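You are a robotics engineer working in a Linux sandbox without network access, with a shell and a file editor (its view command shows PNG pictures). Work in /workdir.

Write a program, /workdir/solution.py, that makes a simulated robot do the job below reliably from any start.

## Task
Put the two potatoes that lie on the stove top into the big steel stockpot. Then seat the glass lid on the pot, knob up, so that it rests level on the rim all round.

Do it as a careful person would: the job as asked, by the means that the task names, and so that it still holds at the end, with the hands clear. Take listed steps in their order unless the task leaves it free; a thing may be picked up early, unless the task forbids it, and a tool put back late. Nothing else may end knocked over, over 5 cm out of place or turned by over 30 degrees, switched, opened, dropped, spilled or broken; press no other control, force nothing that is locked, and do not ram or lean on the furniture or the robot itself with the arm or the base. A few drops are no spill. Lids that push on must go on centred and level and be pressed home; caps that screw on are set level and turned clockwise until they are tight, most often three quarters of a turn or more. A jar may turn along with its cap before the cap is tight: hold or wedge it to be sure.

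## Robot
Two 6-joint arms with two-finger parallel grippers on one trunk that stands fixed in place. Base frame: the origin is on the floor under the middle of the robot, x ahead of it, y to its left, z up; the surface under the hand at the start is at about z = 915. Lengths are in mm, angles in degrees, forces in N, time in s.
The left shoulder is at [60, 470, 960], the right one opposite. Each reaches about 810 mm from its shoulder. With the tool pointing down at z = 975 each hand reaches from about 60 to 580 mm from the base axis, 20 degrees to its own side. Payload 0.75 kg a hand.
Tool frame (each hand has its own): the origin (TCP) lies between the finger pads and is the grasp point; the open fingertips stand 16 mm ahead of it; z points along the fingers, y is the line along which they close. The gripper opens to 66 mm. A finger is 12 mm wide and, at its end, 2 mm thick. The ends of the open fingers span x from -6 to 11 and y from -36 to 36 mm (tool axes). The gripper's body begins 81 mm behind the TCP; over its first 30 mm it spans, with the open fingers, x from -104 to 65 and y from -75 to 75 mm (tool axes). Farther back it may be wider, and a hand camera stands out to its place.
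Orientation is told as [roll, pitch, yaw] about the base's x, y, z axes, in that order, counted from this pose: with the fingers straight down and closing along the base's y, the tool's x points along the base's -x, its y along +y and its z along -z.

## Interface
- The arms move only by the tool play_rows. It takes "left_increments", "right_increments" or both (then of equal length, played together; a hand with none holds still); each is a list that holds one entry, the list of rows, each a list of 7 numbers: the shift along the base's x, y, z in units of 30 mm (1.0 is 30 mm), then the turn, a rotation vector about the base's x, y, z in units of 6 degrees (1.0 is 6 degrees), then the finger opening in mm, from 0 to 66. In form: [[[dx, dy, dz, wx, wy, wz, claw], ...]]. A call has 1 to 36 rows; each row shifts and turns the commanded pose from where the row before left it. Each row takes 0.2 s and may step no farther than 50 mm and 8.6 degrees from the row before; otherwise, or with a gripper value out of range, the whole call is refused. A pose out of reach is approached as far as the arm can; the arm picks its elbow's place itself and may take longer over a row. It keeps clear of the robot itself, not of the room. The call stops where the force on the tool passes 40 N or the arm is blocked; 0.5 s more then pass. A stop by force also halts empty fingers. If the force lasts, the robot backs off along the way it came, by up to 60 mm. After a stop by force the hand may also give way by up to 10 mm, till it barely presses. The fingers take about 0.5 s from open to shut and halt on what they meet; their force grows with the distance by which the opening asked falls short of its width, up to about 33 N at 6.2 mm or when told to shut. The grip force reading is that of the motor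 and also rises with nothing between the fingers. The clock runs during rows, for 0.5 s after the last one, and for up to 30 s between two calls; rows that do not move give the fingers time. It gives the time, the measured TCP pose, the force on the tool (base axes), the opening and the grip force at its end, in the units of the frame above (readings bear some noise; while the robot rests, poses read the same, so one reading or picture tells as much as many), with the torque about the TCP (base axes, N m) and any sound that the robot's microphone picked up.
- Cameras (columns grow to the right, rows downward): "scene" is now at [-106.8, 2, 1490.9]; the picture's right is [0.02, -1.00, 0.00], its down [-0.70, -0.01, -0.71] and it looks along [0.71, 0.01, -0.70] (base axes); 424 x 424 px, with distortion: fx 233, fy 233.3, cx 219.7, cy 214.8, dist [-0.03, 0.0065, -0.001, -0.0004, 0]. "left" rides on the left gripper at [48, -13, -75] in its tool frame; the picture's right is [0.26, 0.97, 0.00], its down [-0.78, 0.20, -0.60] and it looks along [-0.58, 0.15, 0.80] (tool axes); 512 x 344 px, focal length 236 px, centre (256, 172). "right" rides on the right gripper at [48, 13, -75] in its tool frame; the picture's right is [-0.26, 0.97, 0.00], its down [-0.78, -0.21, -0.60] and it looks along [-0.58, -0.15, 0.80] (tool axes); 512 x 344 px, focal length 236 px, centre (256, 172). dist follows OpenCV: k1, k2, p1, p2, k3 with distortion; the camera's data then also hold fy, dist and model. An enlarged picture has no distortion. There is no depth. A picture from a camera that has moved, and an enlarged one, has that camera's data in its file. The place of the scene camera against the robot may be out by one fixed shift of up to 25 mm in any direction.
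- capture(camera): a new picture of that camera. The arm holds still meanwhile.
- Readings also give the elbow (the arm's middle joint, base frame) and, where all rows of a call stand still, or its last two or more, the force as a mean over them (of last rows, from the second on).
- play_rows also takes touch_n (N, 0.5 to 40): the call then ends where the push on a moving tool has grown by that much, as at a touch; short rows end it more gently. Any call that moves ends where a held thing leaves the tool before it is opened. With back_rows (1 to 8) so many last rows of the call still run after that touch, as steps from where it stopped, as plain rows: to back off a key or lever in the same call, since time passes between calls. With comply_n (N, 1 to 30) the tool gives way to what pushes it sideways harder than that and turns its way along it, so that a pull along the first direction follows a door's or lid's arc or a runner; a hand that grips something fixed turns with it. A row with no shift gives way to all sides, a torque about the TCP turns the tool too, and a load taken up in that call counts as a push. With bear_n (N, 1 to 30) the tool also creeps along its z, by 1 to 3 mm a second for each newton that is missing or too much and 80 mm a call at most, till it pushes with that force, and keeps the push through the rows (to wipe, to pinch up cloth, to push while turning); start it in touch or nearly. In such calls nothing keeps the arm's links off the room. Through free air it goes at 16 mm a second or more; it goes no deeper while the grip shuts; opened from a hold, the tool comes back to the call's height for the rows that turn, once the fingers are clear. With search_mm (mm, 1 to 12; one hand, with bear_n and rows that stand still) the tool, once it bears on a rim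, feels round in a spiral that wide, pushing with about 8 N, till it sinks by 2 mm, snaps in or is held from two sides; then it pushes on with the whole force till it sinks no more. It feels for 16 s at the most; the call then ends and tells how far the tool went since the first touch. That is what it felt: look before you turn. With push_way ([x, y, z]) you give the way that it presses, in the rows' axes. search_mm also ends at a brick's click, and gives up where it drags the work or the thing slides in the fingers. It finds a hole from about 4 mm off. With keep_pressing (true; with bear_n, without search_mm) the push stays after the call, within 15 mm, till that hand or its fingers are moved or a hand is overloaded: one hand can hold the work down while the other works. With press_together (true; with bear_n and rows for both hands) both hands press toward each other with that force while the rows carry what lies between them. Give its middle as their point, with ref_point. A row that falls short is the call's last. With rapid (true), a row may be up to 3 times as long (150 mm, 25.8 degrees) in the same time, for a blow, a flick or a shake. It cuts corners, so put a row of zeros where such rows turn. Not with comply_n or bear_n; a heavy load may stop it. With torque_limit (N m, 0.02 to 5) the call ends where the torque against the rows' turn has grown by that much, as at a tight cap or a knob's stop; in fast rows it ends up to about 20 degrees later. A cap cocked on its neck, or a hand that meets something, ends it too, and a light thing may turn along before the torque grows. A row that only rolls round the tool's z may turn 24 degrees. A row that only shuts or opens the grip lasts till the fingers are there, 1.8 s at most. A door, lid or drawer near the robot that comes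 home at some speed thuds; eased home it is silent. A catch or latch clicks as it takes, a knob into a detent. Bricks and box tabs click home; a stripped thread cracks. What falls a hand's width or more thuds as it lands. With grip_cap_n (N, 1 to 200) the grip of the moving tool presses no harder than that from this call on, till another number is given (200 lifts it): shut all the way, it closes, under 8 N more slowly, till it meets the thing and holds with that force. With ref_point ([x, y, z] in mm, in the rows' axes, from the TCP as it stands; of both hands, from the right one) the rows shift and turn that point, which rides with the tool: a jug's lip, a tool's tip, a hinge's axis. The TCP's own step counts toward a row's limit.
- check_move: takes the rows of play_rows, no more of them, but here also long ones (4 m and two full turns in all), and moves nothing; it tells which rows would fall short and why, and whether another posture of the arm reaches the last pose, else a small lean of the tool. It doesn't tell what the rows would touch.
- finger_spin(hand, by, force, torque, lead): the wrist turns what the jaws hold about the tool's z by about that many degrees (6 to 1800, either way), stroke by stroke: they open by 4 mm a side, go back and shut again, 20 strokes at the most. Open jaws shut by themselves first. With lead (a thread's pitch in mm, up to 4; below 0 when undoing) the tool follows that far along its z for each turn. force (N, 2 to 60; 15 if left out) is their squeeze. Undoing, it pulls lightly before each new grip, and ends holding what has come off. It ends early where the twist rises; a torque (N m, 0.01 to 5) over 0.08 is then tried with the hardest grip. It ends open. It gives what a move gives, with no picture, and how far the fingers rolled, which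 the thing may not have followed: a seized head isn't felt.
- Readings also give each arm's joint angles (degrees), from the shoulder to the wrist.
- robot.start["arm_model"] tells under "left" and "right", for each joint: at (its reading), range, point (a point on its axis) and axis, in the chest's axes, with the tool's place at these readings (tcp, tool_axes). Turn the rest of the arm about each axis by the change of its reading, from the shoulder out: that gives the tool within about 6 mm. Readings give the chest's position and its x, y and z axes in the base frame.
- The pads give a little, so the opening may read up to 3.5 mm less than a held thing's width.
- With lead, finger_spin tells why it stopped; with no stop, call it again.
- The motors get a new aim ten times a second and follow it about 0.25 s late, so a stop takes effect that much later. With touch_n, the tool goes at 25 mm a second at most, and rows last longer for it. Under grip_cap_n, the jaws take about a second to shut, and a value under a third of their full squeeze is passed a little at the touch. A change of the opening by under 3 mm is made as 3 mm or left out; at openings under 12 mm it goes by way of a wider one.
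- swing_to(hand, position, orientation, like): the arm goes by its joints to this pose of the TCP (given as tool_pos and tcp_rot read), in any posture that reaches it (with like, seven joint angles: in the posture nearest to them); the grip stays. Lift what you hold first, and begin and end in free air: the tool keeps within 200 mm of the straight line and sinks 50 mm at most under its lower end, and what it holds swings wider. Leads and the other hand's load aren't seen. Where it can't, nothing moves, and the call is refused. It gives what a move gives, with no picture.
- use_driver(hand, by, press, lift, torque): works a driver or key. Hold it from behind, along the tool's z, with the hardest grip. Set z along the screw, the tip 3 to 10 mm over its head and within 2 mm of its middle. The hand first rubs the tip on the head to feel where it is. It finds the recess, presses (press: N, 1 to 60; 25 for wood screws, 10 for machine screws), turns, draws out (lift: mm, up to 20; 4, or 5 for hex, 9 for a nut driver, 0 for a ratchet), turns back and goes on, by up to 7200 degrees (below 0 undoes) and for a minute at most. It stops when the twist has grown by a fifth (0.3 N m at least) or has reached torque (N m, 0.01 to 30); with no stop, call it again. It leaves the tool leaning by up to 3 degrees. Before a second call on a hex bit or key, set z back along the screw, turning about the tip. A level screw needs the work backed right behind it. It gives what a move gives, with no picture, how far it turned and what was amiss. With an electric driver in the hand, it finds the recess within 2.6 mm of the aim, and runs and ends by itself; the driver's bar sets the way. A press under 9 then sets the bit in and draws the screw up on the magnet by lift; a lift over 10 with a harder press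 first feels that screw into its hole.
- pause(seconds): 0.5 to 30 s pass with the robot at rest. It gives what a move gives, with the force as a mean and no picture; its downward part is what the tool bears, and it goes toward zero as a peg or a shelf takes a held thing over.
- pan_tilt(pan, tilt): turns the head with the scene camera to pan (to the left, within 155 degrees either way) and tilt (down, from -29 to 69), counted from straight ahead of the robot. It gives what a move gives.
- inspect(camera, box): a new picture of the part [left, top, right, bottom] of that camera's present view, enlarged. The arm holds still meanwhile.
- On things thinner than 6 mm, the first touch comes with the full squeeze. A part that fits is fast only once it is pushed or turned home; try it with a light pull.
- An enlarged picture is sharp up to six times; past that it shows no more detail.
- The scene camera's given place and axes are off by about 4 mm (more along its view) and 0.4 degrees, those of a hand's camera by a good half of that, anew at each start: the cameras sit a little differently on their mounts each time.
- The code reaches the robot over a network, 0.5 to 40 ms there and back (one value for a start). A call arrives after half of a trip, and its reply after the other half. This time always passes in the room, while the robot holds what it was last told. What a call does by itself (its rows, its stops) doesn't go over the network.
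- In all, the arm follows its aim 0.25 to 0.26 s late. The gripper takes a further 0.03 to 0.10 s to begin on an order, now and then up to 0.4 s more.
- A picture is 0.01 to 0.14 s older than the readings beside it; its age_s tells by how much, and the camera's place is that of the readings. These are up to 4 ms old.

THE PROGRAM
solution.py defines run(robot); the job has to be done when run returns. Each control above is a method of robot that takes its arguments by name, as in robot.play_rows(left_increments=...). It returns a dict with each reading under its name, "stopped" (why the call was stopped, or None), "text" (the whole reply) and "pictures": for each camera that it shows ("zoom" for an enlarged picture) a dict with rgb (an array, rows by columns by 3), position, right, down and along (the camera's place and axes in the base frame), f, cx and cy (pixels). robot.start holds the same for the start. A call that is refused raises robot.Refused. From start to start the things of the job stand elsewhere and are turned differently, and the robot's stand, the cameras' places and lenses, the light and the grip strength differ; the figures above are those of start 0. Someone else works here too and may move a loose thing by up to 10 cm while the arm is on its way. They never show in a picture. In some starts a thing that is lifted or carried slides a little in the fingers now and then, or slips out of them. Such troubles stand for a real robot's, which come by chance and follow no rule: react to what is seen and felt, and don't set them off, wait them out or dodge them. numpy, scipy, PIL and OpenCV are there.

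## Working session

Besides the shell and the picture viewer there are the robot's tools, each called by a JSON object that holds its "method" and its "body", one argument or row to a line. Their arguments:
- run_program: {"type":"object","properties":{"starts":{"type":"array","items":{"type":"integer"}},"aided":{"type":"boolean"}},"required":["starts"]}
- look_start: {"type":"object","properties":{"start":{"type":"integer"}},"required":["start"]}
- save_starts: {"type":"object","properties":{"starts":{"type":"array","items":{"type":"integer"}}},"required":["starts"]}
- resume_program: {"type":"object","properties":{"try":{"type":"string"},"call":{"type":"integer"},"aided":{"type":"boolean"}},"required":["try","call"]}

Start 0 reads:
time: 0.0
left_tool_pos: [300.6, 470.3, 1158.0]
left_tcp_rot: [-0.1, 0.4, 0.0]
left_ft_force: [0.7, 0.3, 0.7]
left_ft_torque: [-0.01, 0.04, -0.02]
left_opening: 66.0
left_grip_force: 0.0
left_joint angles: [-0.1, -19.2, 0.0, 90.8, 0.1, 108.9, -0.2]
left_elbow: [17.0, 470.0, 1263.1]
right_tool_pos: [300.2, -470.1, 1158.5]
right_tcp_rot: [-0.1, 0.3, 0.2]
right_ft_force: [-0.2, 0.5, -0.3]
right_ft_torque: [0.01, 0.03, 0.01]
right_opening: 66.0
right_grip_force: 0.1
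right_joint angles: [0.0, -19.3, 0.0, 90.7, -0.1, 108.9, -0.2]
right_elbow: [16.9, -469.8, 1262.9]
chest position: [-0.1, 0.1, 960.0]
chest axes: [[1.0, 0.0, 0.0], [0.0, 1.0, 0.0], [0.0, 0.0, 1.0]]
head pan, tilt: [1.2, 44.8]
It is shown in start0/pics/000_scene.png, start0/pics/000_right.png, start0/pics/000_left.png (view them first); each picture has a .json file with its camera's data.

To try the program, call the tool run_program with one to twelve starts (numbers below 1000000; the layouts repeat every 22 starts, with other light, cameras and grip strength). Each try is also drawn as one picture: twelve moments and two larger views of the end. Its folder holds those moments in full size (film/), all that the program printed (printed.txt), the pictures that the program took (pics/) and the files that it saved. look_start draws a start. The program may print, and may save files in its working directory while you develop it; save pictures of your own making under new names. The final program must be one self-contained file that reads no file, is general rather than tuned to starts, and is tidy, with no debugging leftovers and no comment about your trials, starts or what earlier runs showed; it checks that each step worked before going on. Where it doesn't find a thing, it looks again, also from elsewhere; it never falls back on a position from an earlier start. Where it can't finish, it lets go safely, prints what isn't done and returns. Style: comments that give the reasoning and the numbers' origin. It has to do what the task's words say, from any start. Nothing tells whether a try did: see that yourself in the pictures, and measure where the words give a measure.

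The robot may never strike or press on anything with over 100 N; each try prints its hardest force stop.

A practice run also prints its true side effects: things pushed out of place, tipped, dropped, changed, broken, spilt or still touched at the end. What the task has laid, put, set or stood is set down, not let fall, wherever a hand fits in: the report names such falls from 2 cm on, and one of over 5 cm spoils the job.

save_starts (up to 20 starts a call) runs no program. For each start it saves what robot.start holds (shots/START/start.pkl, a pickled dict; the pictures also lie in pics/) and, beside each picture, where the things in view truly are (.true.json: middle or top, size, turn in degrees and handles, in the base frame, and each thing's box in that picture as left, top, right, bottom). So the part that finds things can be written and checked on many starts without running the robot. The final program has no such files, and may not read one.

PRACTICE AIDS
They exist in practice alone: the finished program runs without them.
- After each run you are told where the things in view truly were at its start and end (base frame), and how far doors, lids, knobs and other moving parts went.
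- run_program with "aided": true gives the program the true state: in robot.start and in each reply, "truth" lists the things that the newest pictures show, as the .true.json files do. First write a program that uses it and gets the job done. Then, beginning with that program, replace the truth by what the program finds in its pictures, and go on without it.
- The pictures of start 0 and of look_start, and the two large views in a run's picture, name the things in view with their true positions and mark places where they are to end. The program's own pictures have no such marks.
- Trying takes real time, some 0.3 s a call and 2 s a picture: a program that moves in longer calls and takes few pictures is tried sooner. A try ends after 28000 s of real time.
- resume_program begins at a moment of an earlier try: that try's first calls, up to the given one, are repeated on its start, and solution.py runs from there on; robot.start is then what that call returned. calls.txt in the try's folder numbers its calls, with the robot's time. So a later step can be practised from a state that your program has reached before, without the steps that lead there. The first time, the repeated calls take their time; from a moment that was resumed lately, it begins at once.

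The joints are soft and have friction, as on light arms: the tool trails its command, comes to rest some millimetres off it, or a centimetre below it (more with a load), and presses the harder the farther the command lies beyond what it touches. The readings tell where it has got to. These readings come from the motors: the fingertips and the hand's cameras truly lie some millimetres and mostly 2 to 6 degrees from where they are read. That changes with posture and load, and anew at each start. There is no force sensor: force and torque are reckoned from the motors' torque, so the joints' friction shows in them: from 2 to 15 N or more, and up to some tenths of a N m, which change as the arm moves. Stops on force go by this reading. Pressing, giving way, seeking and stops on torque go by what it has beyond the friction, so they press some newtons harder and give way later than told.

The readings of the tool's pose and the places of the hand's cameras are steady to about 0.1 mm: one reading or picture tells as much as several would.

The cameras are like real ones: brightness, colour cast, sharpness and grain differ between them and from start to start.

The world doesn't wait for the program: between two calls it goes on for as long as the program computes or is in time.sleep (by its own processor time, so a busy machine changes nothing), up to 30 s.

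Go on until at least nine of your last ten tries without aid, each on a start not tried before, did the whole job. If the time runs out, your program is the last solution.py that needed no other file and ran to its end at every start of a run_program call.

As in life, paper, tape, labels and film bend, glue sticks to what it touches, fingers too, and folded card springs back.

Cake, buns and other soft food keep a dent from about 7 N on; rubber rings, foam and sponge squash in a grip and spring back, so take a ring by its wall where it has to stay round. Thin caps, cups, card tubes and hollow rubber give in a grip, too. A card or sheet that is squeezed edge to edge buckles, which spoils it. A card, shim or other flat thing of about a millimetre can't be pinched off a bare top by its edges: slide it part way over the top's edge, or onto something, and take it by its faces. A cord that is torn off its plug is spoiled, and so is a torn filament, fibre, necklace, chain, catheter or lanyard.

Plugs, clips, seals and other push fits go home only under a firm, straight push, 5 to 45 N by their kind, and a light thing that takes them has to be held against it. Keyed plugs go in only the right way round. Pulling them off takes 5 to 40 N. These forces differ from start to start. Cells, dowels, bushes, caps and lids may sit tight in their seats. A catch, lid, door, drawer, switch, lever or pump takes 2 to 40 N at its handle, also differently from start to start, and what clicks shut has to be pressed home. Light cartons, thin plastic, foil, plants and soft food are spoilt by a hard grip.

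```bash
cd /workdir; ls -laR . | head -50; cat start0/pics/*.json; nproc; free -g; python3 -c "import cv2, scipy, numpy; print(cv2.__version__, scipy.__version__, numpy.__version__)"; pip list 2>/dev/null
```

```text
.:
total 16
drwxr-xr-x  4 agent agent 4096 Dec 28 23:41 .
drwxr-xr-x 22 root  root  4096 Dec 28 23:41 ..
drwxr-xr-x  2 agent agent 4096 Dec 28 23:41 pics
drwxr-xr-x  3 agent agent 4096 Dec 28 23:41 start0

./pics:
total 8
drwxr-xr-x 2 agent agent 4096 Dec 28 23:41 .
drwxr-xr-x 4 agent agent 4096 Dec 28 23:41 ..

./start0:
total 12
drwxr-xr-x 3 agent agent 4096 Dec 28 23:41 .
drwxr-xr-x 4 agent agent 4096 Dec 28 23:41 ..
drwxr-xr-x 2 agent agent 4096 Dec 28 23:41 pics

./start0/pics:
total 748
drwxr-xr-x 2 agent agent   4096 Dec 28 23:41 .
drwxr-xr-x 3 agent agent   4096 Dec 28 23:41 ..
-rw-r--r-- 1 agent agent    195 Jan  1  1970 000_left.json
-rw-r--r-- 1 agent agent 253925 Jan  1  1970 000_left.png
-rw-r--r-- 1 agent agent    199 Jan  1  1970 000_right.json
-rw-r--r-- 1 agent agent 218866 Jan  1  1970 000_right.png
-rw-r--r-- 1 agent agent    271 Jan  1  1970 000_scene.json
-rw-r--r-- 1 agent agent 268614 Jan  1  1970 000_scene.png
{"position": [253.0, 457.8, 1232.6], "right": [-0.2552, 0.9669, 0.0013], "down": [0.7799, 0.205, 0.5914], "along": [0.5716, 0.1519, -0.8064], "f": 235.8, "cx": 256.0, "cy": 172.0, "age_s": 0.082}{"position": [252.4, -458.1, 1235.0], "right": [0.2536, 0.9673, -0.0024], "down": [0.7793, -0.2028, 0.5929], "along": [0.5731, -0.1523, -0.8053], "f": 235.8, "cx": 256.0, "cy": 172.0, "age_s": 0.098}{"position": [-106.8, 2.0, 1490.9], "right": [0.0203, -0.9998, 0.0], "down": [-0.704, -0.0143, -0.7101], "along": [0.7099, 0.0144, -0.7041], "f": 233.0, "cx": 219.7, "cy": 214.8, "fy": 233.3, "dist": [-0.03, 0.0065, -0.001, -0.0004, 0], "model":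 "radial", "age_s": 0.087}2
               total        used        free      shared  buff/cache   available
Mem:               3           0           3           0           0           3
Swap:              0           0           0
4.12.0 1.16.1 2.3.5
```

View /workdir/start0/pics/000_scene.png

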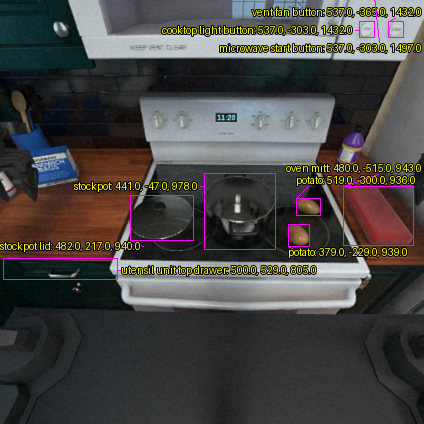

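View /workdir/start0/pics/000_right.png

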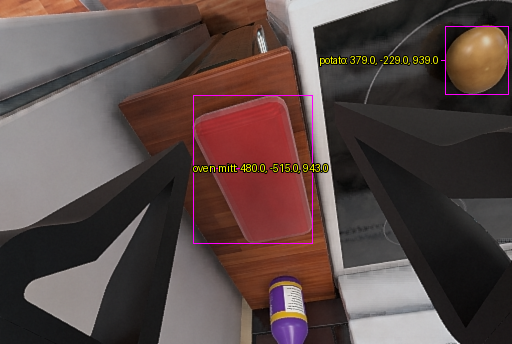

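View /workdir/start0/pics/000_left.png

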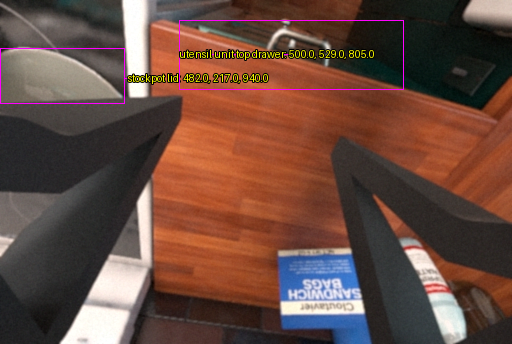

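{"method": "save_starts", "body": {
  "starts": [0,1,2,3,4,5,6,7,8,9,10,11,12,13,14,15,16,17,18,19]
}}

```text
shots/0: start.pkl, pics/000_scene.true.json, pics/000_right.true.json, pics/000_left.true.json
shots/1: start.pkl, pics/000_scene.true.json, pics/000_right.true.json, pics/000_left.true.json
shots/2: start.pkl, pics/000_scene.true.json, pics/000_right.true.json, pics/000_left.true.json
shots/3: start.pkl, pics/000_scene.true.json, pics/000_right.true.json, pics/000_left.true.json
shots/4: start.pkl, pics/000_scene.true.json, pics/000_right.true.json, pics/000_left.true.json
shots/5: start.pkl, pics/000_scene.true.json, pics/000_right.true.json, pics/000_left.true.json
shots/6: start.pkl, pics/000_scene.true.json, pics/000_right.true.json, pics/000_left.true.json
shots/7: start.pkl, pics/000_scene.true.json, pics/000_right.true.json, pics/000_left.true.json
shots/8: start.pkl, pics/000_scene.true.json, pics/000_right.true.json, pics/000_left.true.json
shots/9: start.pkl, pics/000_scene.true.json, pics/000_right.true.json, pics/000_left.true.json
shots/10: start.pkl, pics/000_scene.true.json, pics/000_right.true.json, pics/000_left.true.json
shots/11: start.pkl, pics/000_scene.true.json, pics/000_right.true.json, pics/000_left.true.json
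shots/12: start.pkl, pics/000_scene.true.json, pics/000_right.true.json, pics/000_left.true.json
shots/13: start.pkl, pics/000_scene.true.json, pics/000_right.true.json, pics/000_left.true.json
shots/14: start.pkl, pics/000_scene.true.json, pics/000_right.true.json, pics/000_left.true.json
shots/15: start.pkl, pics/000_scene.true.json, pics/000_right.true.json, pics/000_left.true.json
shots/16: start.pkl, pics/000_scene.true.json, pics/000_right.true.json, pics/000_left.true.json
shots/17: start.pkl, pics/000_scene.true.json, pics/000_right.true.json, pics/000_left.true.json
shots/18: start.pkl, pics/000_scene.true.json, pics/000_right.true.json, pics/000_left.true.json
shots/19: start.pkl, pics/000_scene.true.json, pics/000_right.true.json, pics/000_left.true.json
```

{"method": "look_start", "body": {
  "start": 1
}}

```text
time: 0.0
left_tool_pos: [300.3, 469.5, 1158.1]
left_tcp_rot: [0.0, 0.4, 0.1]
left_ft_force: [0.2, -0.3, 0.2]
left_ft_torque: [-0.01, -0.01, -0.02]
left_opening: 66.0
left_grip_force: 0.0
left_joint angles: [0.1, -19.3, 0.0, 90.8, 0.0, 108.9, 0.2]
left_elbow: [17.0, 469.9, 1263.0]
right_tool_pos: [300.5, -470.3, 1158.5]
right_tcp_rot: [0.0, 0.3, -0.2]
right_ft_force: [-0.1, -0.5, -0.4]
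right_ft_torque: [-0.02, -0.04, -0.02]
right_opening: 66.0
right_grip_force: 0.1
right_joint angles: [-0.1, -19.3, 0.0, 90.7, 0.0, 108.9, 0.1]
right_elbow: [17.0, -469.9, 1263.1]
chest position: [-0.2, 0.2, 960.0]
chest axes: [[1.0, 0.0, 0.0], [0.0, 1.0, 0.0], [0.0, 0.0, 1.0]]
head pan, tilt: [5.7, 38.7]
pictures: runs/002_start1/pics/000_scene.png, runs/002_start1/pics/000_right.png, runs/002_start1/pics/000_left.png
```

{"method": "save_starts", "body": {
  "starts": [20,21,22,23,24,25,26,27,28,29,30,31,32,33,34,35,36,37,38,39]
}}

```text
shots/20: start.pkl, pics/000_scene.true.json, pics/000_right.true.json, pics/000_left.true.json
shots/21: start.pkl, pics/000_scene.true.json, pics/000_right.true.json, pics/000_left.true.json
shots/22: start.pkl, pics/000_scene.true.json, pics/000_right.true.json, pics/000_left.true.json
shots/23: start.pkl, pics/000_scene.true.json, pics/000_right.true.json, pics/000_left.true.json
shots/24: start.pkl, pics/000_scene.true.json, pics/000_right.true.json, pics/000_left.true.json
shots/25: start.pkl, pics/000_scene.true.json, pics/000_right.true.json, pics/000_left.true.json
shots/26: start.pkl, pics/000_scene.true.json, pics/000_right.true.json, pics/000_left.true.json
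shots/27: start.pkl, pics/000_scene.true.json, pics/000_right.true.json, pics/000_left.true.json
shots/28: start.pkl, pics/000_scene.true.json, pics/000_right.true.json, pics/000_left.true.json
shots/29: start.pkl, pics/000_scene.true.json, pics/000_right.true.json, pics/000_left.true.json
shots/30: start.pkl, pics/000_scene.true.json, pics/000_right.true.json, pics/000_left.true.json
shots/31: start.pkl, pics/000_scene.true.json, pics/000_right.true.json, pics/000_left.true.json
shots/32: start.pkl, pics/000_scene.true.json, pics/000_right.true.json, pics/000_left.true.json
shots/33: start.pkl, pics/000_scene.true.json, pics/000_right.true.json, pics/000_left.true.json
shots/34: start.pkl, pics/000_scene.true.json, pics/000_right.true.json, pics/000_left.true.json
shots/35: start.pkl, pics/000_scene.true.json, pics/000_right.true.json, pics/000_left.true.json
shots/36: start.pkl, pics/000_scene.true.json, pics/000_right.true.json, pics/000_left.true.json
shots/37: start.pkl, pics/000_scene.true.json, pics/000_right.true.json, pics/000_left.true.json
shots/38: start.pkl, pics/000_scene.true.json, pics/000_right.true.json, pics/000_left.true.json
shots/39: start.pkl, pics/000_scene.true.json, pics/000_right.true.json, pics/000_left.true.json
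```

```bash
cd /workdir; ls -R shots/0 runs; cat shots/0/pics/*.true.json; python3 -c "
import pickle
s=pickle.load(open('shots/0/start.pkl','rb'))
for k,v in s.items():
    if k=='pictures':
        for c,p in v.items():
            print(c,{a:(b if a!='rgb' else b.shape) for a,b in p.items()})
    else: print(repr(k),v)
"
```

```text
runs:
002_start1

runs/002_start1:
pics

runs/002_start1/pics:
000_left.json
000_left.png
000_right.json
000_right.png
000_scene.json
000_scene.png

shots/0:
pics
start.pkl

shots/0/pics:
000_left.json
000_left.png
000_left.true.json
000_right.json
000_right.png
000_right.true.json
000_scene.json
000_scene.png
000_scene.true.json
{"time_s": 0.0, "things": [{"name": "potato", "centre": [519.0, -300.0, 936.0], "size": [87.0, 56.0, 49.0], "yaw": 57.0, "tilt": 17, "foot_top_z": [900.0, 971.0]}, {"name": "stockpot", "centre": [441.0, -47.0, 978.0], "size": [290.0, 210.0, 125.0], "yaw": 4.0, "tilt": 0, "foot_top_z": [915.0, 1040.0], "handles": [[578.0, -38.0, 1028.0], [304.0, -56.0, 1028.0]]}, {"name": "potato", "centre": [379.0, -229.0, 939.0], "size": [81.0, 57.0, 53.0], "yaw": -151.0, "tilt": 14, "foot_top_z": [901.0, 977.0]}, {"name": "stockpot lid", "centre": [482.0, 217.0, 940.0], "size": [218.0, 218.0, 50.0], "yaw": 108.0, "tilt": 0, "foot_top_z": [915.0, 965.0], "handles": [[482.0, 217.0, 958.0]], "box": [0, 48, 124, 103]}, {"name": "oven mitt", "centre": [480.0, -515.0, 943.0], "corners": [[601.0, -459.0, 957.0], [359.0, -459.0, 957.0], [359.0, -571.0, 957.0], [601.0, -571.0, 957.0]], "top_z": 965.0}, {"name": "vent fan button", "centre": [537.0, -365.0, 1432.0], "handles": [[535.0, -365.0, 1432.0]], "moves": "slides", "axis": [1.0, 0.0, 0.0], "now": -0.0, "shut_open": [0.0, 3.0]}, {"name": "cooktop light button", "centre": [537.0, -303.0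, 1432.0], "handles": [[535.0, -303.0, 1432.0]], "moves": "slides", "axis": [1.0, 0.0, 0.0], "now": -0.0, "shut_open": [0.0, 3.0]}, {"name": "utensil unit top drawer", "centre": [500.0, 529.0, 805.0], "handles": [[291.0, 529.0, 820.0]], "moves": "slides", "axis": [-1.0, 0.0, 0.0], "now": 0.0, "shut_open": [0.0, 400.0], "box": [179, 20, 403, 89]}, {"name": "microwave start button", "centre": [537.0, -303.0, 1497.0], "handles": [[535.0, -303.0, 1497.0]], "moves": "slides", "axis": [1.0, 0.0, 0.0], "now": -0.0, "shut_open": [0.0, 3.0]}]}{"time_s": 0.0, "things": [{"name": "potato", "centre": [519.0, -300.0, 936.0], "size": [87.0, 56.0, 49.0], "yaw": 57.0, "tilt": 17, "foot_top_z": [900.0, 971.0]}, {"name": "stockpot", "centre": [441.0, -47.0, 978.0], "size": [290.0, 210.0, 125.0], "yaw": 4.0, "tilt": 0, "foot_top_z": [915.0, 1040.0], "handles": [[578.0, -38.0, 1028.0], [304.0, -56.0, 1028.0]]}, {"name": "potato", "centre": [379.0, -229.0, 939.0], "size": [81.0, 57.0, 53.0], "yaw": -151.0, "tilt": 14, "foot_top_z": [901.0, 977.0], "box": [445, 26, 508, 94]}, {"name": "stockpot lid", "centre": [482.0, 217.0, 940.0], "size": [218.0, 218.0, 50.0], "yaw": 108.0, "tilt": 0, "foot_top_z": [915.0, 965.0], "handles": [[482.0, 217.0, 958.0]]}, {"name": "oven mitt", "centre": [480.0, -515.0, 943.0], "corners": [[601.0, -459.0, 957.0], [359.0, -459.0, 957.0], [359.0, -571.0, 957.0], [601.0, -571.0, 957.0]], "top_z": 965.0, "box": [193, 95, 312, 243]}, {"name": "vent fan button", "centre": [537.0, -365.0, 1432.0], "handles": [[535.0, -365.0, 1432.0]], "moves": "slides", "axis": [1.0, 0.0, 0.0], "now": -0.0, "shut_open": [0.0, 3.0]}, {"name": "cooktop light button", "centre": [537.0, -303.0, 1432.0], "handles": [[535.0, -303.0, 1432.0]], "moves": "slides", "axis": [1.0, 0.0, 0.0], "now":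 -0.0, "shut_open": [0.0, 3.0]}, {"name": "utensil unit top drawer", "centre": [500.0, 529.0, 805.0], "handles": [[291.0, 529.0, 820.0]], "moves": "slides", "axis": [-1.0, 0.0, 0.0], "now": 0.0, "shut_open": [0.0, 400.0]}, {"name": "microwave start button", "centre": [537.0, -303.0, 1497.0], "handles": [[535.0, -303.0, 1497.0]], "moves": "slides", "axis": [1.0, 0.0, 0.0], "now": -0.0, "shut_open": [0.0, 3.0]}]}{"time_s": 0.0, "things": [{"name": "potato", "centre": [519.0, -300.0, 936.0], "size": [87.0, 56.0, 49.0], "yaw": 57.0, "tilt": 17, "foot_top_z": [900.0, 971.0], "box": [296, 198, 320, 215]}, {"name": "stockpot", "centre": [441.0, -47.0, 978.0], "size": [290.0, 210.0, 125.0], "yaw": 4.0, "tilt": 0, "foot_top_z": [915.0, 1040.0], "handles": [[578.0, -38.0, 1028.0], [304.0, -56.0, 1028.0]], "box": [204, 173, 275, 249]}, {"name": "potato", "centre": [379.0, -229.0, 939.0], "size": [81.0, 57.0, 53.0], "yaw": -151.0, "tilt": 14, "foot_top_z": [901.0, 977.0], "box": [288, 224, 309, 246]}, {"name": "stockpot lid", "centre": [482.0, 217.0, 940.0], "size": [218.0, 218.0, 50.0], "yaw": 108.0, "tilt": 0, "foot_top_z": [915.0, 965.0], "handles": [[482.0, 217.0, 958.0]], "box": [130, 195, 193, 240]}, {"name": "oven mitt", "centre": [480.0, -515.0, 943.0], "corners": [[601.0, -459.0, 957.0], [359.0, -459.0, 957.0], [359.0, -571.0, 957.0], [601.0, -571.0, 957.0]], "top_z": 965.0, "box": [343, 186, 413, 245]}, {"name": "vent fan button", "centre": [537.0, -365.0, 1432.0], "handles": [[535.0, -365.0, 1432.0]], "moves": "slides", "axis": [1.0, 0.0, 0.0], "now": -0.0, "shut_open": [0.0, 3.0], "box": [388, 21, 403, 37]}, {"name": "cooktop light button", "centre": [537.0, -303.0, 1432.0], "handles": [[535.0, -303.0, 1432.0]], "moves": "slides", "axis": [1.0, 0.0, 0.0], "now": -0.0, "shut_open":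 [0.0, 3.0], "box": [359, 21, 374, 37]}, {"name": "utensil unit top drawer", "centre": [500.0, 529.0, 805.0], "handles": [[291.0, 529.0, 820.0]], "moves": "slides", "axis": [-1.0, 0.0, 0.0], "now": 0.0, "shut_open": [0.0, 400.0], "box": [3, 258, 117, 279]}, {"name": "microwave start button", "centre": [537.0, -303.0, 1497.0], "handles": [[535.0, -303.0, 1497.0]], "moves": "slides", "axis": [1.0, 0.0, 0.0], "now": -0.0, "shut_open": [0.0, 3.0], "box": [374, -7, 384, -4]}]}'stopped' None
'text' time: 0.0
left_tool_pos: [300.6, 470.3, 1158.0]
left_tcp_rot: [-0.1, 0.4, 0.0]
left_ft_force: [0.7, 0.3, 0.7]
left_ft_torque: [-0.01, 0.04, -0.02]
left_opening: 66.0
left_grip_force: 0.0
left_joint angles: [-0.1, -19.2, 0.0, 90.8, 0.1, 108.9, -0.2]
left_elbow: [17.0, 470.0, 1263.1]
right_tool_pos: [300.2, -470.1, 1158.5]
right_tcp_rot: [-0.1, 0.3, 0.2]
right_ft_force: [-0.2, 0.5, -0.3]
right_ft_torque: [0.01, 0.03, 0.01]
right_opening: 66.0
right_grip_force: 0.1
right_joint angles: [0.0, -19.3, 0.0, 90.7, -0.1, 108.9, -0.2]
right_elbow: [16.9, -469.8, 1262.9]
chest position: [-0.1, 0.1, 960.0]
chest axes: [[1.0, 0.0, 0.0], [0.0, 1.0, 0.0], [0.0, 0.0, 1.0]]
head pan, tilt: [1.2, 44.8]
'time' 0.0
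'left_tool_pos' [300.6, 470.3, 1158.0]
'left_tcp_rot' [-0.1, 0.4, 0.0]
'left_ft_force' [0.7, 0.3, 0.7]
'left_ft_torque' [-0.01, 0.04, -0.02]
'left_opening' 66.0
'left_grip_force' 0.0
'left_joint angles' [-0.1, -19.2, 0.0, 90.8, 0.1, 108.9, -0.2]
'left_elbow' [17.0, 470.0, 1263.1]
'right_tool_pos' [300.2, -470.1, 1158.5]
'right_tcp_rot' [-0.1, 0.3, 0.2]
'right_ft_force' [-0.2, 0.5, -0.3]
'right_ft_torque' [0.01, 0.03, 0.01]
'right_opening' 66.0
'right_grip_force' 0.1
'right_joint angles' [0.0, -19.3, 0.0, 90.7, -0.1, 108.9, -0.2]
'right_elbow' [16.9, -469.8, 1262.9]
'chest position' [-0.1, 0.1, 960.0]
'chest axes' [[1.0, 0.0, 0.0], [0.0, 1.0, 0.0], [0.0, 0.0, 1.0]]
'head pan, tilt' [1.2, 44.8]
scene {'position': array([-106.8,    2. , 1490.9]), 'right': array([ 0.0203, -0.9998,  0.    ]), 'down': array([-0.704 , -0.0143, -0.7101]), 'along': array([ 0.7099,  0.0144, -0.7041]), 'f': 233.0, 'cx': 219.7, 'cy': 214.8, 'fy': 233.3, 'dist': array([-0.03  ,  0.0065, -0.001 , -0.0004,  0.    ]), 'model': 'radial', 'age_s': 0.087, 'rgb': (424, 424, 3)}
right {'position': array([ 252.4, -458.1, 1235. ]), 'right': array([ 0.2536,  0.9673, -0.0024]), 'down': array([ 0.7793, -0.2028,  0.5929]), 'along': array([ 0.5731, -0.1523, -0.8053]), 'f': 235.8, 'cx': 256.0, 'cy': 172.0, 'age_s': 0.098, 'rgb': (344, 512, 3)}
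left {'position': array([ 253. ,  457.8, 1232.6]), 'right': array([-0.2552,  0.9669,  0.0013]), 'down': array([0.7799, 0.205 , 0.5914]), 'along': array([ 0.5716,  0.1519, -0.8064]), 'f': 235.8, 'cx': 256.0, 'cy': 172.0, 'age_s': 0.082, 'rgb': (344, 512, 3)}
'arm_model' {'left': {'at': [-0.12, -19.22, 0.0, 90.79, 0.05, 108.9, -0.17], 'range': [[-175.0, 175.0], [-104.0, 70.0], [0.0, 0.0], [2.0, 178.0], [-175.0, 175.0], [-105.0, 126.0], [-175.0, 175.0]], 'point': [[60.0, 470.0, -48.0], [60.0, 470.0, 0.0], [60.0, 470.0, 0.0], [17.5, 469.9, 302.9], [207.2, 470.3, 366.1], [302.1, 470.5, 397.8], [301.2, 470.4, 293.0]], 'axis': [[0.0, 0.0, -1.0], [-0.002, 1.0, 0.0], [0.0, 0.0, 0.0], [-0.002, 1.0, 0.0], [-0.9487, -0.0019, -0.3163], [-0.0017, 1.0, -0.0009], [0.008, 0.0009, 1.0]], 'slides': [False, False, False, False, False, False, False], 'tcp': [300.5, 470.3, 198.0], 'tool_axes': [[-1.0, 0.0004, 0.0072], [0.0004, 1.0, -0.0009], [-0.0072, -0.0009, -1.0]]}, 'right': {'at': [0.05, -19.3, 0.0, 90.74, -0.09, 108.92, -0.19], 'range': [[-175.0, 175.0], [-104.0, 70.0], [0.0, 0.0], [2.0, 178.0], [-175.0, 175.0], [-105.0, 126.0], [-175.0, 175.0]], 'point': [[60.0, -470.0, -48.1], [60.0, -470.0, 0.0], [60.0, -470.0, 0.0], [17.1, -470.0, 302.8], [206.7, -469.9, 366.5], [301.5, -469.8, 398.3], [300.8, -470.0, 293.6]], 'axis': [[0.0, 0.0, 1.0], [-0.0008, 1.0, 0.0], [0.0, 0.0, 0.0], [-0.0008, 1.0, 0.0], [0.948, 0.0008, 0.3183], [-0.0003, 1.0, -0.0015], [-0.0063, -0.0015, -1.0]], 'slides': [False, False, False, False, False, False, False], 'tcp': [300.3, -470.1, 198.6], 'tool_axes': [[-1.0, -0.0029, 0.0055], [-0.0029, 1.0, -0.0015], [-0.0055, -0.0015, -1.0]]}}
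```

```bash
cd /workdir; mkdir -p dev; cat > dev/lay.py <<'E'
import json,pickle,numpy as np,cv2
ims=[]
for i in range(40):
    t=json.load(open(f'shots/{i}/pics/000_scene.true.json'))['things']
    s=pickle.load(open(f'shots/{i}/start.pkl','rb'))
    print(i,s['head pan, tilt'],s['pictures']['scene']['position'],s['left_tool_pos'],s['right_tool_pos'])
    if i<24:
      for th in t:
        if th['name'] in('potato','stockpot','stockpot lid'): print('   ',th['name'],th['centre'],th['size'],th['yaw'],th['tilt'],th['foot_top_z'])
        else: print('      ',th['name'],th['centre'],end='')
      print()
    im=s['pictures']['scene']['rgb'][:,:,::-1].copy()
    cv2.putText(im,str(i),(5,400),0,1,(255,255,255),2)
    ims.append(im)
for k in range(0,24,12):
    m=np.vstack([np.hstack(ims[k+r*4:k+r*4+4]) for r in range(3)])
    cv2.imwrite(f'dev/m{k}.png',m)
E
python3 dev/lay.py
```

```text
0 [1.2, 44.8] [-106.8    2.  1490.9] [300.6, 470.3, 1158.0] [300.2, -470.1, 1158.5]
    potato [519.0, -300.0, 936.0] [87.0, 56.0, 49.0] 57.0 17 [900.0, 971.0]
    stockpot [441.0, -47.0, 978.0] [290.0, 210.0, 125.0] 4.0 0 [915.0, 1040.0]
    potato [379.0, -229.0, 939.0] [81.0, 57.0, 53.0] -151.0 14 [901.0, 977.0]
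    stockpot lid [482.0, 217.0, 940.0] [218.0, 218.0, 50.0] 108.0 0 [915.0, 965.0]
       oven mitt [480.0, -515.0, 943.0]       vent fan button [537.0, -365.0, 1432.0]       cooktop light button [537.0, -303.0, 1432.0]       utensil unit top drawer [500.0, 529.0, 805.0]       microwave start button [537.0, -303.0, 1497.0]
1 [5.7, 38.7] [-101.2   10.6 1501.8] [300.3, 469.5, 1158.1] [300.5, -470.3, 1158.5]
    potato [590.0, -261.0, 936.0] [87.0, 56.0, 49.0] -98.0 17 [900.0, 971.0]
    stockpot [593.0, -43.0, 978.0] [290.0, 210.0, 125.0] -1.0 0 [915.0, 1040.0]
    potato [377.0, -157.0, 939.0] [81.0, 57.0, 53.0] -151.0 15 [903.0, 975.0]
    stockpot lid [458.0, 262.0, 940.0] [218.0, 218.0, 50.0] 153.0 0 [915.0, 965.0]
       oven mitt [530.0, -465.0, 943.0]       vent fan button [587.0, -315.0, 1432.0]       utensil unit top drawer [550.0, 579.0, 805.0]
2 [-1.5, 43.7] [-105.8   -2.7 1492.7] [300.3, 470.3, 1157.9] [300.5, -470.0, 1158.1]
    potato [542.0, -282.0, 936.0] [87.0, 56.0, 49.0] 178.0 17 [900.0, 971.0]
    stockpot [461.0, -81.0, 978.0] [290.0, 210.0, 125.0] 173.0 0 [915.0, 1040.0]
    potato [337.0, -306.0, 939.0] [81.0, 57.0, 53.0] 9.0 15 [903.0, 975.0]
    stockpot lid [518.0, 221.0, 940.0] [218.0, 218.0, 50.0] -66.0 0 [915.0, 965.0]
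       oven mitt [480.0, -515.0, 943.0]       vent fan button [537.0, -365.0, 1432.0]       cooktop light button [537.0, -303.0, 1432.0]       utensil unit top drawer [500.0, 529.0, 805.0]       microwave stop button [537.0, -365.0, 1497.0]       microwave start button [537.0, -303.0, 1497.0]
3 [-2.3, 41.1] [-103.1   -4.  1497.4] [300.3, 469.8, 1158.3] [277.2, -221.1, 1227.0]
    potato [412.0, -304.0, 936.0] [87.0, 56.0, 49.0] -103.0 17 [900.0, 971.0]
    stockpot [594.0, -50.0, 978.0] [290.0, 210.0, 125.0] 176.0 0 [915.0, 1040.0]
    potato [305.0, -229.0, 939.0] [81.0, 57.0, 53.0] -120.0 15 [903.0, 975.0]
    stockpot lid [524.0, 208.0, 940.0] [218.0, 218.0, 50.0] -172.0 0 [915.0, 965.0]
       cooktop light button [537.0, -303.0, 1432.0]       vent fan button [537.0, -365.0, 1432.0]       microwave start button [537.0, -303.0, 1497.0]       microwave stop button [537.0, -365.0, 1497.0]       utensil unit top drawer [500.0, 529.0, 805.0]
4 [-7.5, 52.1] [-116.7  -11.9 1478.5] [300.3, 469.8, 1157.7] [265.9, -235.2, 1228.1]
    potato [538.0, -393.0, 936.0] [87.0, 56.0, 49.0] -122.0 17 [900.0, 971.0]
    stockpot [371.0, -130.0, 978.0] [290.0, 210.0, 125.0] 90.0 0 [915.0, 1040.0]
    potato [336.0, -381.0, 939.0] [81.0, 57.0, 53.0] 81.0 15 [903.0, 975.0]
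    stockpot lid [422.0, 167.0, 940.0] [218.0, 218.0, 50.0] -166.0 0 [915.0, 965.0]
       cooktop light button [537.0, -353.0, 1432.0]       utensil unit top drawer [500.0, 479.0, 805.0]
5 [-4.5, 46.3] [-109.    -7.6 1488.2] [299.9, 470.1, 1158.2] [264.9, -235.5, 1228.2]
    potato [485.0, -324.0, 936.0] [87.0, 56.0, 49.0] -88.0 17 [900.0, 971.0]
    stockpot [491.0, -122.0, 978.0] [290.0, 210.0, 125.0] 1.0 0 [915.0, 1040.0]
    potato [331.0, -353.0, 939.0] [81.0, 57.0, 53.0] 116.0 14 [901.0, 977.0]
    stockpot lid [400.0, 210.0, 940.0] [218.0, 218.0, 50.0] 76.0 0 [915.0, 965.0]
       cooktop light button [537.0, -303.0, 1432.0]       vent fan button [537.0, -365.0, 1432.0]       microwave start button [537.0, -303.0, 1497.0]       microwave stop button [537.0, -365.0, 1497.0]       utensil unit top drawer [500.0, 529.0, 805.0]       oven mitt [480.0, -515.0, 943.0]
6 [1.3, 39.8] [-101.7    2.4 1499.8] [300.4, 470.2, 1157.7] [300.5, -470.5, 1158.2]
    potato [660.0, -302.0, 936.0] [87.0, 56.0, 49.0] 47.0 17 [900.0, 971.0]
    stockpot [569.0, -30.0, 978.0] [290.0, 210.0, 125.0] 90.0 0 [915.0, 1040.0]
    potato [485.0, -268.0, 939.0] [81.0, 57.0, 53.0] 150.0 15 [903.0, 975.0]
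    stockpot lid [570.0, 266.0, 940.0] [218.0, 218.0, 50.0] 104.0 0 [915.0, 965.0]
       oven mitt [630.0, -465.0, 943.0]
7 [3.6, 37.5] [ -99.8    6.7 1504. ] [300.4, 470.3, 1157.8] [300.7, -469.6, 1158.3]
    potato [534.0, -281.0, 936.0] [87.0, 56.0, 49.0] 48.0 17 [900.0, 971.0]
    stockpot [501.0, -54.0, 978.0] [290.0, 210.0, 125.0] 171.0 0 [915.0, 1040.0]
    potato [413.0, -285.0, 939.0] [81.0, 57.0, 53.0] 164.0 15 [903.0, 975.0]
    stockpot lid [517.0, 267.0, 940.0] [218.0, 218.0, 50.0] 52.0 0 [915.0, 965.0]
       oven mitt [530.0, -465.0, 943.0]       vent fan button [587.0, -315.0, 1432.0]       utensil unit top drawer [550.0, 579.0, 805.0]
8 [-2.9, 48.5] [-111.4   -5.  1484.5] [300.7, 470.2, 1157.7] [300.5, -469.9, 1158.1]
    potato [568.0, -278.0, 936.0] [87.0, 56.0, 49.0] -2.0 17 [900.0, 971.0]
    stockpot [539.0, -76.0, 978.0] [290.0, 210.0, 125.0] -8.0 0 [915.0, 1040.0]
    potato [393.0, -347.0, 939.0] [81.0, 57.0, 53.0] -11.0 15 [903.0, 975.0]
    stockpot lid [509.0, 197.0, 940.0] [218.0, 218.0, 50.0] -177.0 0 [915.0, 965.0]
       oven mitt [480.0, -515.0, 943.0]       vent fan button [537.0, -365.0, 1432.0]       cooktop light button [537.0, -303.0, 1432.0]       utensil unit top drawer [500.0, 529.0, 805.0]       microwave stop button [537.0, -365.0, 1497.0]       microwave start button [537.0, -303.0, 1497.0]
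9 [0.6, 52.0] [-1.1570e+02  1.0000e+00  1.4788e+03] [300.3, 469.9, 1157.9] [300.6, -470.0, 1158.1]
    potato [477.0, -351.0, 936.0] [87.0, 56.0, 49.0] 114.0 17 [900.0, 971.0]
    stockpot [465.0, -73.0, 978.0] [290.0, 210.0, 125.0] -179.0 0 [915.0, 1040.0]
    potato [328.0, -283.0, 939.0] [81.0, 57.0, 53.0] -166.0 15 [903.0, 975.0]
    stockpot lid [412.0, 224.0, 940.0] [218.0, 218.0, 50.0] 171.0 0 [915.0, 965.0]
       oven mitt [480.0, -515.0, 943.0]       utensil unit top drawer [500.0, 529.0, 805.0]
10 [3.7, 49.4] [-112.5    6.1 1483. ] [300.1, 470.1, 1157.8] [300.8, -470.3, 1158.0]
    potato [617.0, -269.0, 936.0] [87.0, 56.0, 49.0] 39.0 17 [900.0, 971.0]
    stockpot [536.0, -45.0, 978.0] [290.0, 210.0, 125.0] -173.0 0 [915.0, 1040.0]
    potato [501.0, -295.0, 939.0] [81.0, 57.0, 53.0] 83.0 15 [903.0, 975.0]
    stockpot lid [627.0, 261.0, 940.0] [218.0, 218.0, 50.0] 89.0 0 [915.0, 965.0]
       oven mitt [630.0, -465.0, 943.0]
11 [-3.8, 38.0] [-100.2   -7.2 1503. ] [300.3, 469.8, 1157.6] [300.1, -470.1, 1158.5]
    potato [545.0, -308.0, 936.0] [87.0, 56.0, 49.0] 162.0 17 [900.0, 971.0]
    stockpot [500.0, -37.0, 978.0] [290.0, 210.0, 125.0] 90.0 0 [915.0, 1040.0]
    potato [418.0, -244.0, 939.0] [81.0, 57.0, 53.0] -25.0 15 [903.0, 975.0]
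    stockpot lid [480.0, 203.0, 940.0] [218.0, 218.0, 50.0] 0.0 0 [915.0, 965.0]
       oven mitt [530.0, -515.0, 943.0]       vent fan button [587.0, -365.0, 1432.0]       cooktop light button [587.0, -303.0, 1432.0]       utensil unit top drawer [550.0, 529.0, 805.0]
12 [2.7, 44.6] [-106.8    4.7 1491.2] [300.6, 470.3, 1157.8] [300.5, -469.6, 1158.1]
    potato [489.0, -255.0, 936.0] [87.0, 56.0, 49.0] -79.0 17 [900.0, 971.0]
    stockpot [530.0, -30.0, 978.0] [290.0, 210.0, 125.0] 90.0 0 [915.0, 1040.0]
    potato [344.0, -206.0, 939.0] [81.0, 57.0, 53.0] -67.0 15 [903.0, 975.0]
    stockpot lid [443.0, 263.0, 940.0] [218.0, 218.0, 50.0] 82.0 0 [915.0, 965.0]
       oven mitt [480.0, -465.0, 943.0]       vent fan button [537.0, -315.0, 1432.0]       utensil unit top drawer [500.0, 579.0, 805.0]       cooktop light button [537.0, -253.0, 1432.0]       microwave stop button [537.0, -315.0, 1497.0]
13 [-2.2, 41.5] [-103.4   -4.  1496.6] [300.4, 469.7, 1158.3] [300.3, -470.0, 1158.1]
    potato [600.0, -278.0, 936.0] [87.0, 56.0, 49.0] -2.0 17 [900.0, 971.0]
    stockpot [543.0, -80.0, 978.0] [290.0, 210.0, 125.0] 90.0 0 [915.0, 1040.0]
    potato [544.0, -363.0, 939.0] [81.0, 57.0, 53.0] -3.0 15 [903.0, 975.0]
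    stockpot lid [591.0, 220.0, 940.0] [218.0, 218.0, 50.0] -162.0 0 [915.0, 965.0]
       oven mitt [530.0, -515.0, 943.0]       vent fan button [587.0, -365.0, 1432.0]       cooktop light button [587.0, -303.0, 1432.0]       utensil unit top drawer [550.0, 529.0, 805.0]
14 [1.2, 50.1] [-113.3    1.9 1481.8] [300.7, 470.6, 1157.6] [300.6, -470.5, 1157.9]
    potato [638.0, -278.0, 936.0] [87.0, 56.0, 49.0] -2.0 17 [900.0, 971.0]
    stockpot [540.0, -87.0, 978.0] [290.0, 210.0, 125.0] 171.0 0 [915.0, 1040.0]
    potato [462.0, -287.0, 939.0] [81.0, 57.0, 53.0] 108.0 15 [903.0, 975.0]
    stockpot lid [595.0, 202.0, 940.0] [218.0, 218.0, 50.0] -173.0 0 [915.0, 965.0]
       oven mitt [530.0, -515.0, 943.0]       vent fan button [587.0, -365.0, 1432.0]       cooktop light button [587.0, -303.0, 1432.0]       utensil unit top drawer [550.0, 529.0, 805.0]
15 [0.4, 35.7] [-9.8000e+01  8.0000e-01  1.5075e+03] [300.5, 470.1, 1158.0] [299.9, -469.7, 1158.2]
    potato [619.0, -228.0, 936.0] [87.0, 56.0, 49.0] -2.0 17 [900.0, 971.0]
    stockpot [447.0, -29.0, 978.0] [290.0, 210.0, 125.0] 159.0 0 [915.0, 1040.0]
    potato [423.0, -272.0, 939.0] [81.0, 57.0, 53.0] 59.0 15 [903.0, 975.0]
    stockpot lid [525.0, 279.0, 940.0] [218.0, 218.0, 50.0] 93.0 0 [915.0, 965.0]
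       oven mitt [480.0, -465.0, 943.0]       vent fan button [537.0, -315.0, 1432.0]       utensil unit top drawer [500.0, 579.0, 805.0]       cooktop light button [537.0, -253.0, 1432.0]       microwave stop button [537.0, -315.0, 1497.0]
16 [7.5, 53.1] [-117.9   11.8 1477.1] [300.5, 469.6, 1157.5] [300.5, -470.7, 1158.2]
    potato [593.0, -261.0, 936.0] [87.0, 56.0, 49.0] 65.0 17 [900.0, 971.0]
    stockpot [541.0, -30.0, 978.0] [290.0, 210.0, 125.0] 90.0 0 [915.0, 1040.0]
    potato [382.0, -158.0, 939.0] [81.0, 57.0, 53.0] -179.0 15 [903.0, 975.0]
    stockpot lid [521.0, 210.0, 940.0] [218.0, 218.0, 50.0] 0.0 0 [915.0, 965.0]
       oven mitt [530.0, -465.0, 943.0]       vent fan button [587.0, -315.0, 1432.0]       utensil unit top drawer [550.0, 579.0, 805.0]
17 [-1.1, 50.8] [-114.2   -1.8 1480.7] [300.4, 469.8, 1158.2] [300.5, -469.7, 1158.3]
    potato [427.0, -257.0, 936.0] [87.0, 56.0, 49.0] -118.0 17 [900.0, 971.0]
    stockpot [391.0, -10.0, 978.0] [290.0, 210.0, 125.0] 176.0 0 [915.0, 1040.0]
    potato [311.0, -265.0, 939.0] [81.0, 57.0, 53.0] -102.0 14 [902.0, 977.0]
    stockpot lid [454.0, 243.0, 940.0] [218.0, 218.0, 50.0] 3.0 0 [915.0, 965.0]
       oven mitt [480.0, -465.0, 943.0]       vent fan button [537.0, -315.0, 1432.0]       utensil unit top drawer [500.0, 579.0, 805.0]       cooktop light button [537.0, -253.0, 1432.0]
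18 [-1.2, 48.2] [-110.9   -1.9 1485. ] [300.1, 470.0, 1158.5] [274.3, -224.4, 1227.6]
    potato [581.0, -278.0, 936.0] [87.0, 56.0, 49.0] -2.0 17 [900.0, 971.0]
    stockpot [438.0, -46.0, 978.0] [290.0, 210.0, 125.0] 7.0 0 [915.0, 1040.0]
    potato [399.0, -325.0, 939.0] [81.0, 57.0, 53.0] -94.0 15 [903.0, 975.0]
    stockpot lid [479.0, 223.0, 940.0] [218.0, 218.0, 50.0] -78.0 0 [915.0, 965.0]
       cooktop light button [537.0, -303.0, 1432.0]       vent fan button [537.0, -365.0, 1432.0]       microwave start button [537.0, -303.0, 1497.0]       microwave stop button [537.0, -365.0, 1497.0]       utensil unit top drawer [500.0, 529.0, 805.0]
19 [-0.5, 47.6] [-1.1020e+02 -8.0000e-01  1.4859e+03] [300.1, 470.1, 1158.4] [271.2, -228.7, 1228.0]
    potato [498.0, -355.0, 936.0] [87.0, 56.0, 49.0] 1.0 17 [900.0, 971.0]
    stockpot [450.0, -63.0, 978.0] [290.0, 210.0, 125.0] 90.0 0 [915.0, 1040.0]
    potato [340.0, -328.0, 939.0] [81.0, 57.0, 53.0] -61.0 15 [903.0, 975.0]
    stockpot lid [430.0, 177.0, 940.0] [218.0, 218.0, 50.0] 0.0 0 [915.0, 965.0]
       cooktop light button [537.0, -353.0, 1432.0]       vent fan button [537.0, -415.0, 1432.0]       microwave start button [537.0, -353.0, 1497.0]       utensil unit top drawer [500.0, 479.0, 805.0]       microwave stop button [537.0, -415.0, 1497.0]       sandwich bags box [680.0, 640.0, 985.0]
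20 [-0.8, 51.6] [-1.1520e+02 -1.2000e+00  1.4794e+03] [300.4, 469.8, 1158.6] [300.2, -469.7, 1158.4]
    potato [547.0, -339.0, 936.0] [87.0, 56.0, 49.0] 149.0 17 [900.0, 971.0]
    stockpot [367.0, -80.0, 978.0] [290.0, 210.0, 125.0] 90.0 0 [915.0, 1040.0]
    potato [345.0, -346.0, 939.0] [81.0, 57.0, 53.0] 3.0 14 [901.0, 977.0]
    stockpot lid [393.0, 219.0, 940.0] [218.0, 218.0, 50.0] 164.0 0 [915.0, 965.0]
       oven mitt [480.0, -515.0, 943.0]       utensil unit top drawer [500.0, 529.0, 805.0]
21 [4.2, 49.4] [-112.7    6.9 1483. ] [300.4, 470.3, 1157.5] [300.4, -470.9, 1158.8]
    potato [573.0, -104.0, 936.0] [87.0, 56.0, 49.0] 85.0 17 [900.0, 971.0]
    stockpot [416.0, -30.0, 978.0] [290.0, 210.0, 125.0] 90.0 0 [915.0, 1040.0]
    potato [464.0, -266.0, 939.0] [81.0, 57.0, 53.0] 132.0 15 [903.0, 975.0]
    stockpot lid [397.0, 242.0, 940.0] [218.0, 218.0, 50.0] -178.0 0 [915.0, 965.0]
       oven mitt [530.0, -465.0, 943.0]       vent fan button [587.0, -315.0, 1432.0]       utensil unit top drawer [550.0, 579.0, 805.0]
22 [3.3, 50.5] [-113.8    5.3 1481.3] [300.5, 470.4, 1158.0] [300.6, -469.9, 1158.7]
    potato [519.0, -300.0, 936.0] [87.0, 56.0, 49.0] 57.0 17 [900.0, 971.0]
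    stockpot [441.0, -47.0, 978.0] [290.0, 210.0, 125.0] 4.0 0 [915.0, 1040.0]
    potato [379.0, -229.0, 939.0] [81.0, 57.0, 53.0] -151.0 14 [901.0, 977.0]
    stockpot lid [482.0, 217.0, 940.0] [218.0, 218.0, 50.0] 108.0 0 [915.0, 965.0]
       oven mitt [480.0, -515.0, 943.0]       vent fan button [537.0, -365.0, 1432.0]       cooktop light button [537.0, -303.0, 1432.0]       utensil unit top drawer [500.0, 529.0, 805.0]
23 [5.2, 37.7] [-100.2    9.8 1503.7] [300.4, 469.5, 1157.8] [300.5, -470.0, 1158.3]
    potato [590.0, -261.0, 936.0] [87.0, 56.0, 49.0] -98.0 17 [900.0, 971.0]
    stockpot [593.0, -43.0, 978.0] [290.0, 210.0, 125.0] -1.0 0 [915.0, 1040.0]
    potato [377.0, -157.0, 939.0] [81.0, 57.0, 53.0] -151.0 15 [903.0, 975.0]
    stockpot lid [458.0, 262.0, 940.0] [218.0, 218.0, 50.0] 153.0 0 [915.0, 965.0]
       oven mitt [530.0, -465.0, 943.0]       vent fan button [587.0, -315.0, 1432.0]       utensil unit top drawer [550.0, 579.0, 805.0]
24 [1.4, 47.2] [-109.8    2.4 1486.7] [299.9, 470.5, 1157.9] [272.8, -226.7, 1228.1]
25 [-4.8, 42.2] [-104.4   -8.6 1495.4] [300.4, 469.8, 1158.2] [300.6, -469.7, 1158.0]
26 [-5.4, 43.3] [-105.7   -9.6 1493.4] [300.6, 469.7, 1157.7] [278.4, -349.7, 1228.4]
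27 [-2.2, 43.5] [-105.5   -3.9 1493.2] [299.8, 469.9, 1158.0] [269.2, -231.2, 1228.3]
28 [3.6, 40.7] [-102.8    6.6 1498.1] [300.2, 470.4, 1157.6] [300.5, -470.6, 1158.2]
29 [3.9, 41.4] [-103.5    7.1 1496.8] [300.4, 470.4, 1157.9] [300.9, -469.5, 1158.5]
30 [-5.4, 40.7] [-103.1   -9.8 1498.1] [300.6, 470.3, 1157.7] [300.8, -469.8, 1158.0]
31 [-0.9, 38.0] [-100.1   -1.6 1503.1] [300.6, 469.9, 1158.0] [300.9, -470.1, 1158.1]
32 [1.0, 44.0] [-106.     1.8 1492.3] [300.1, 470.1, 1158.0] [300.7, -470.1, 1158.0]
33 [2.3, 32.5] [ -95.5    4.4 1513.8] [300.4, 470.0, 1157.8] [300.2, -470.1, 1158.5]
34 [3.9, 37.4] [ -99.8    7.2 1504.2] [300.8, 470.2, 1158.0] [300.3, -469.6, 1158.2]
35 [-2.2, 45.6] [-107.9   -3.8 1489.5] [300.3, 469.7, 1158.3] [300.4, -470.3, 1158.0]
36 [0.5, 36.5] [-9.870e+01  9.000e-01  1.506e+03] [300.5, 470.5, 1157.5] [300.5, -470.5, 1158.0]
37 [-0.3, 40.2] [-1.021e+02 -6.000e-01  1.499e+03] [300.3, 470.2, 1157.9] [299.9, -469.9, 1158.3]
38 [-4.7, 41.2] [-103.4   -8.4 1497.2] [300.4, 469.6, 1157.8] [300.5, -470.4, 1158.1]
39 [2.6, 37.4] [ -99.5    4.9 1504.3] [300.4, 469.6, 1158.0] [300.4, -469.7, 1158.3]
```

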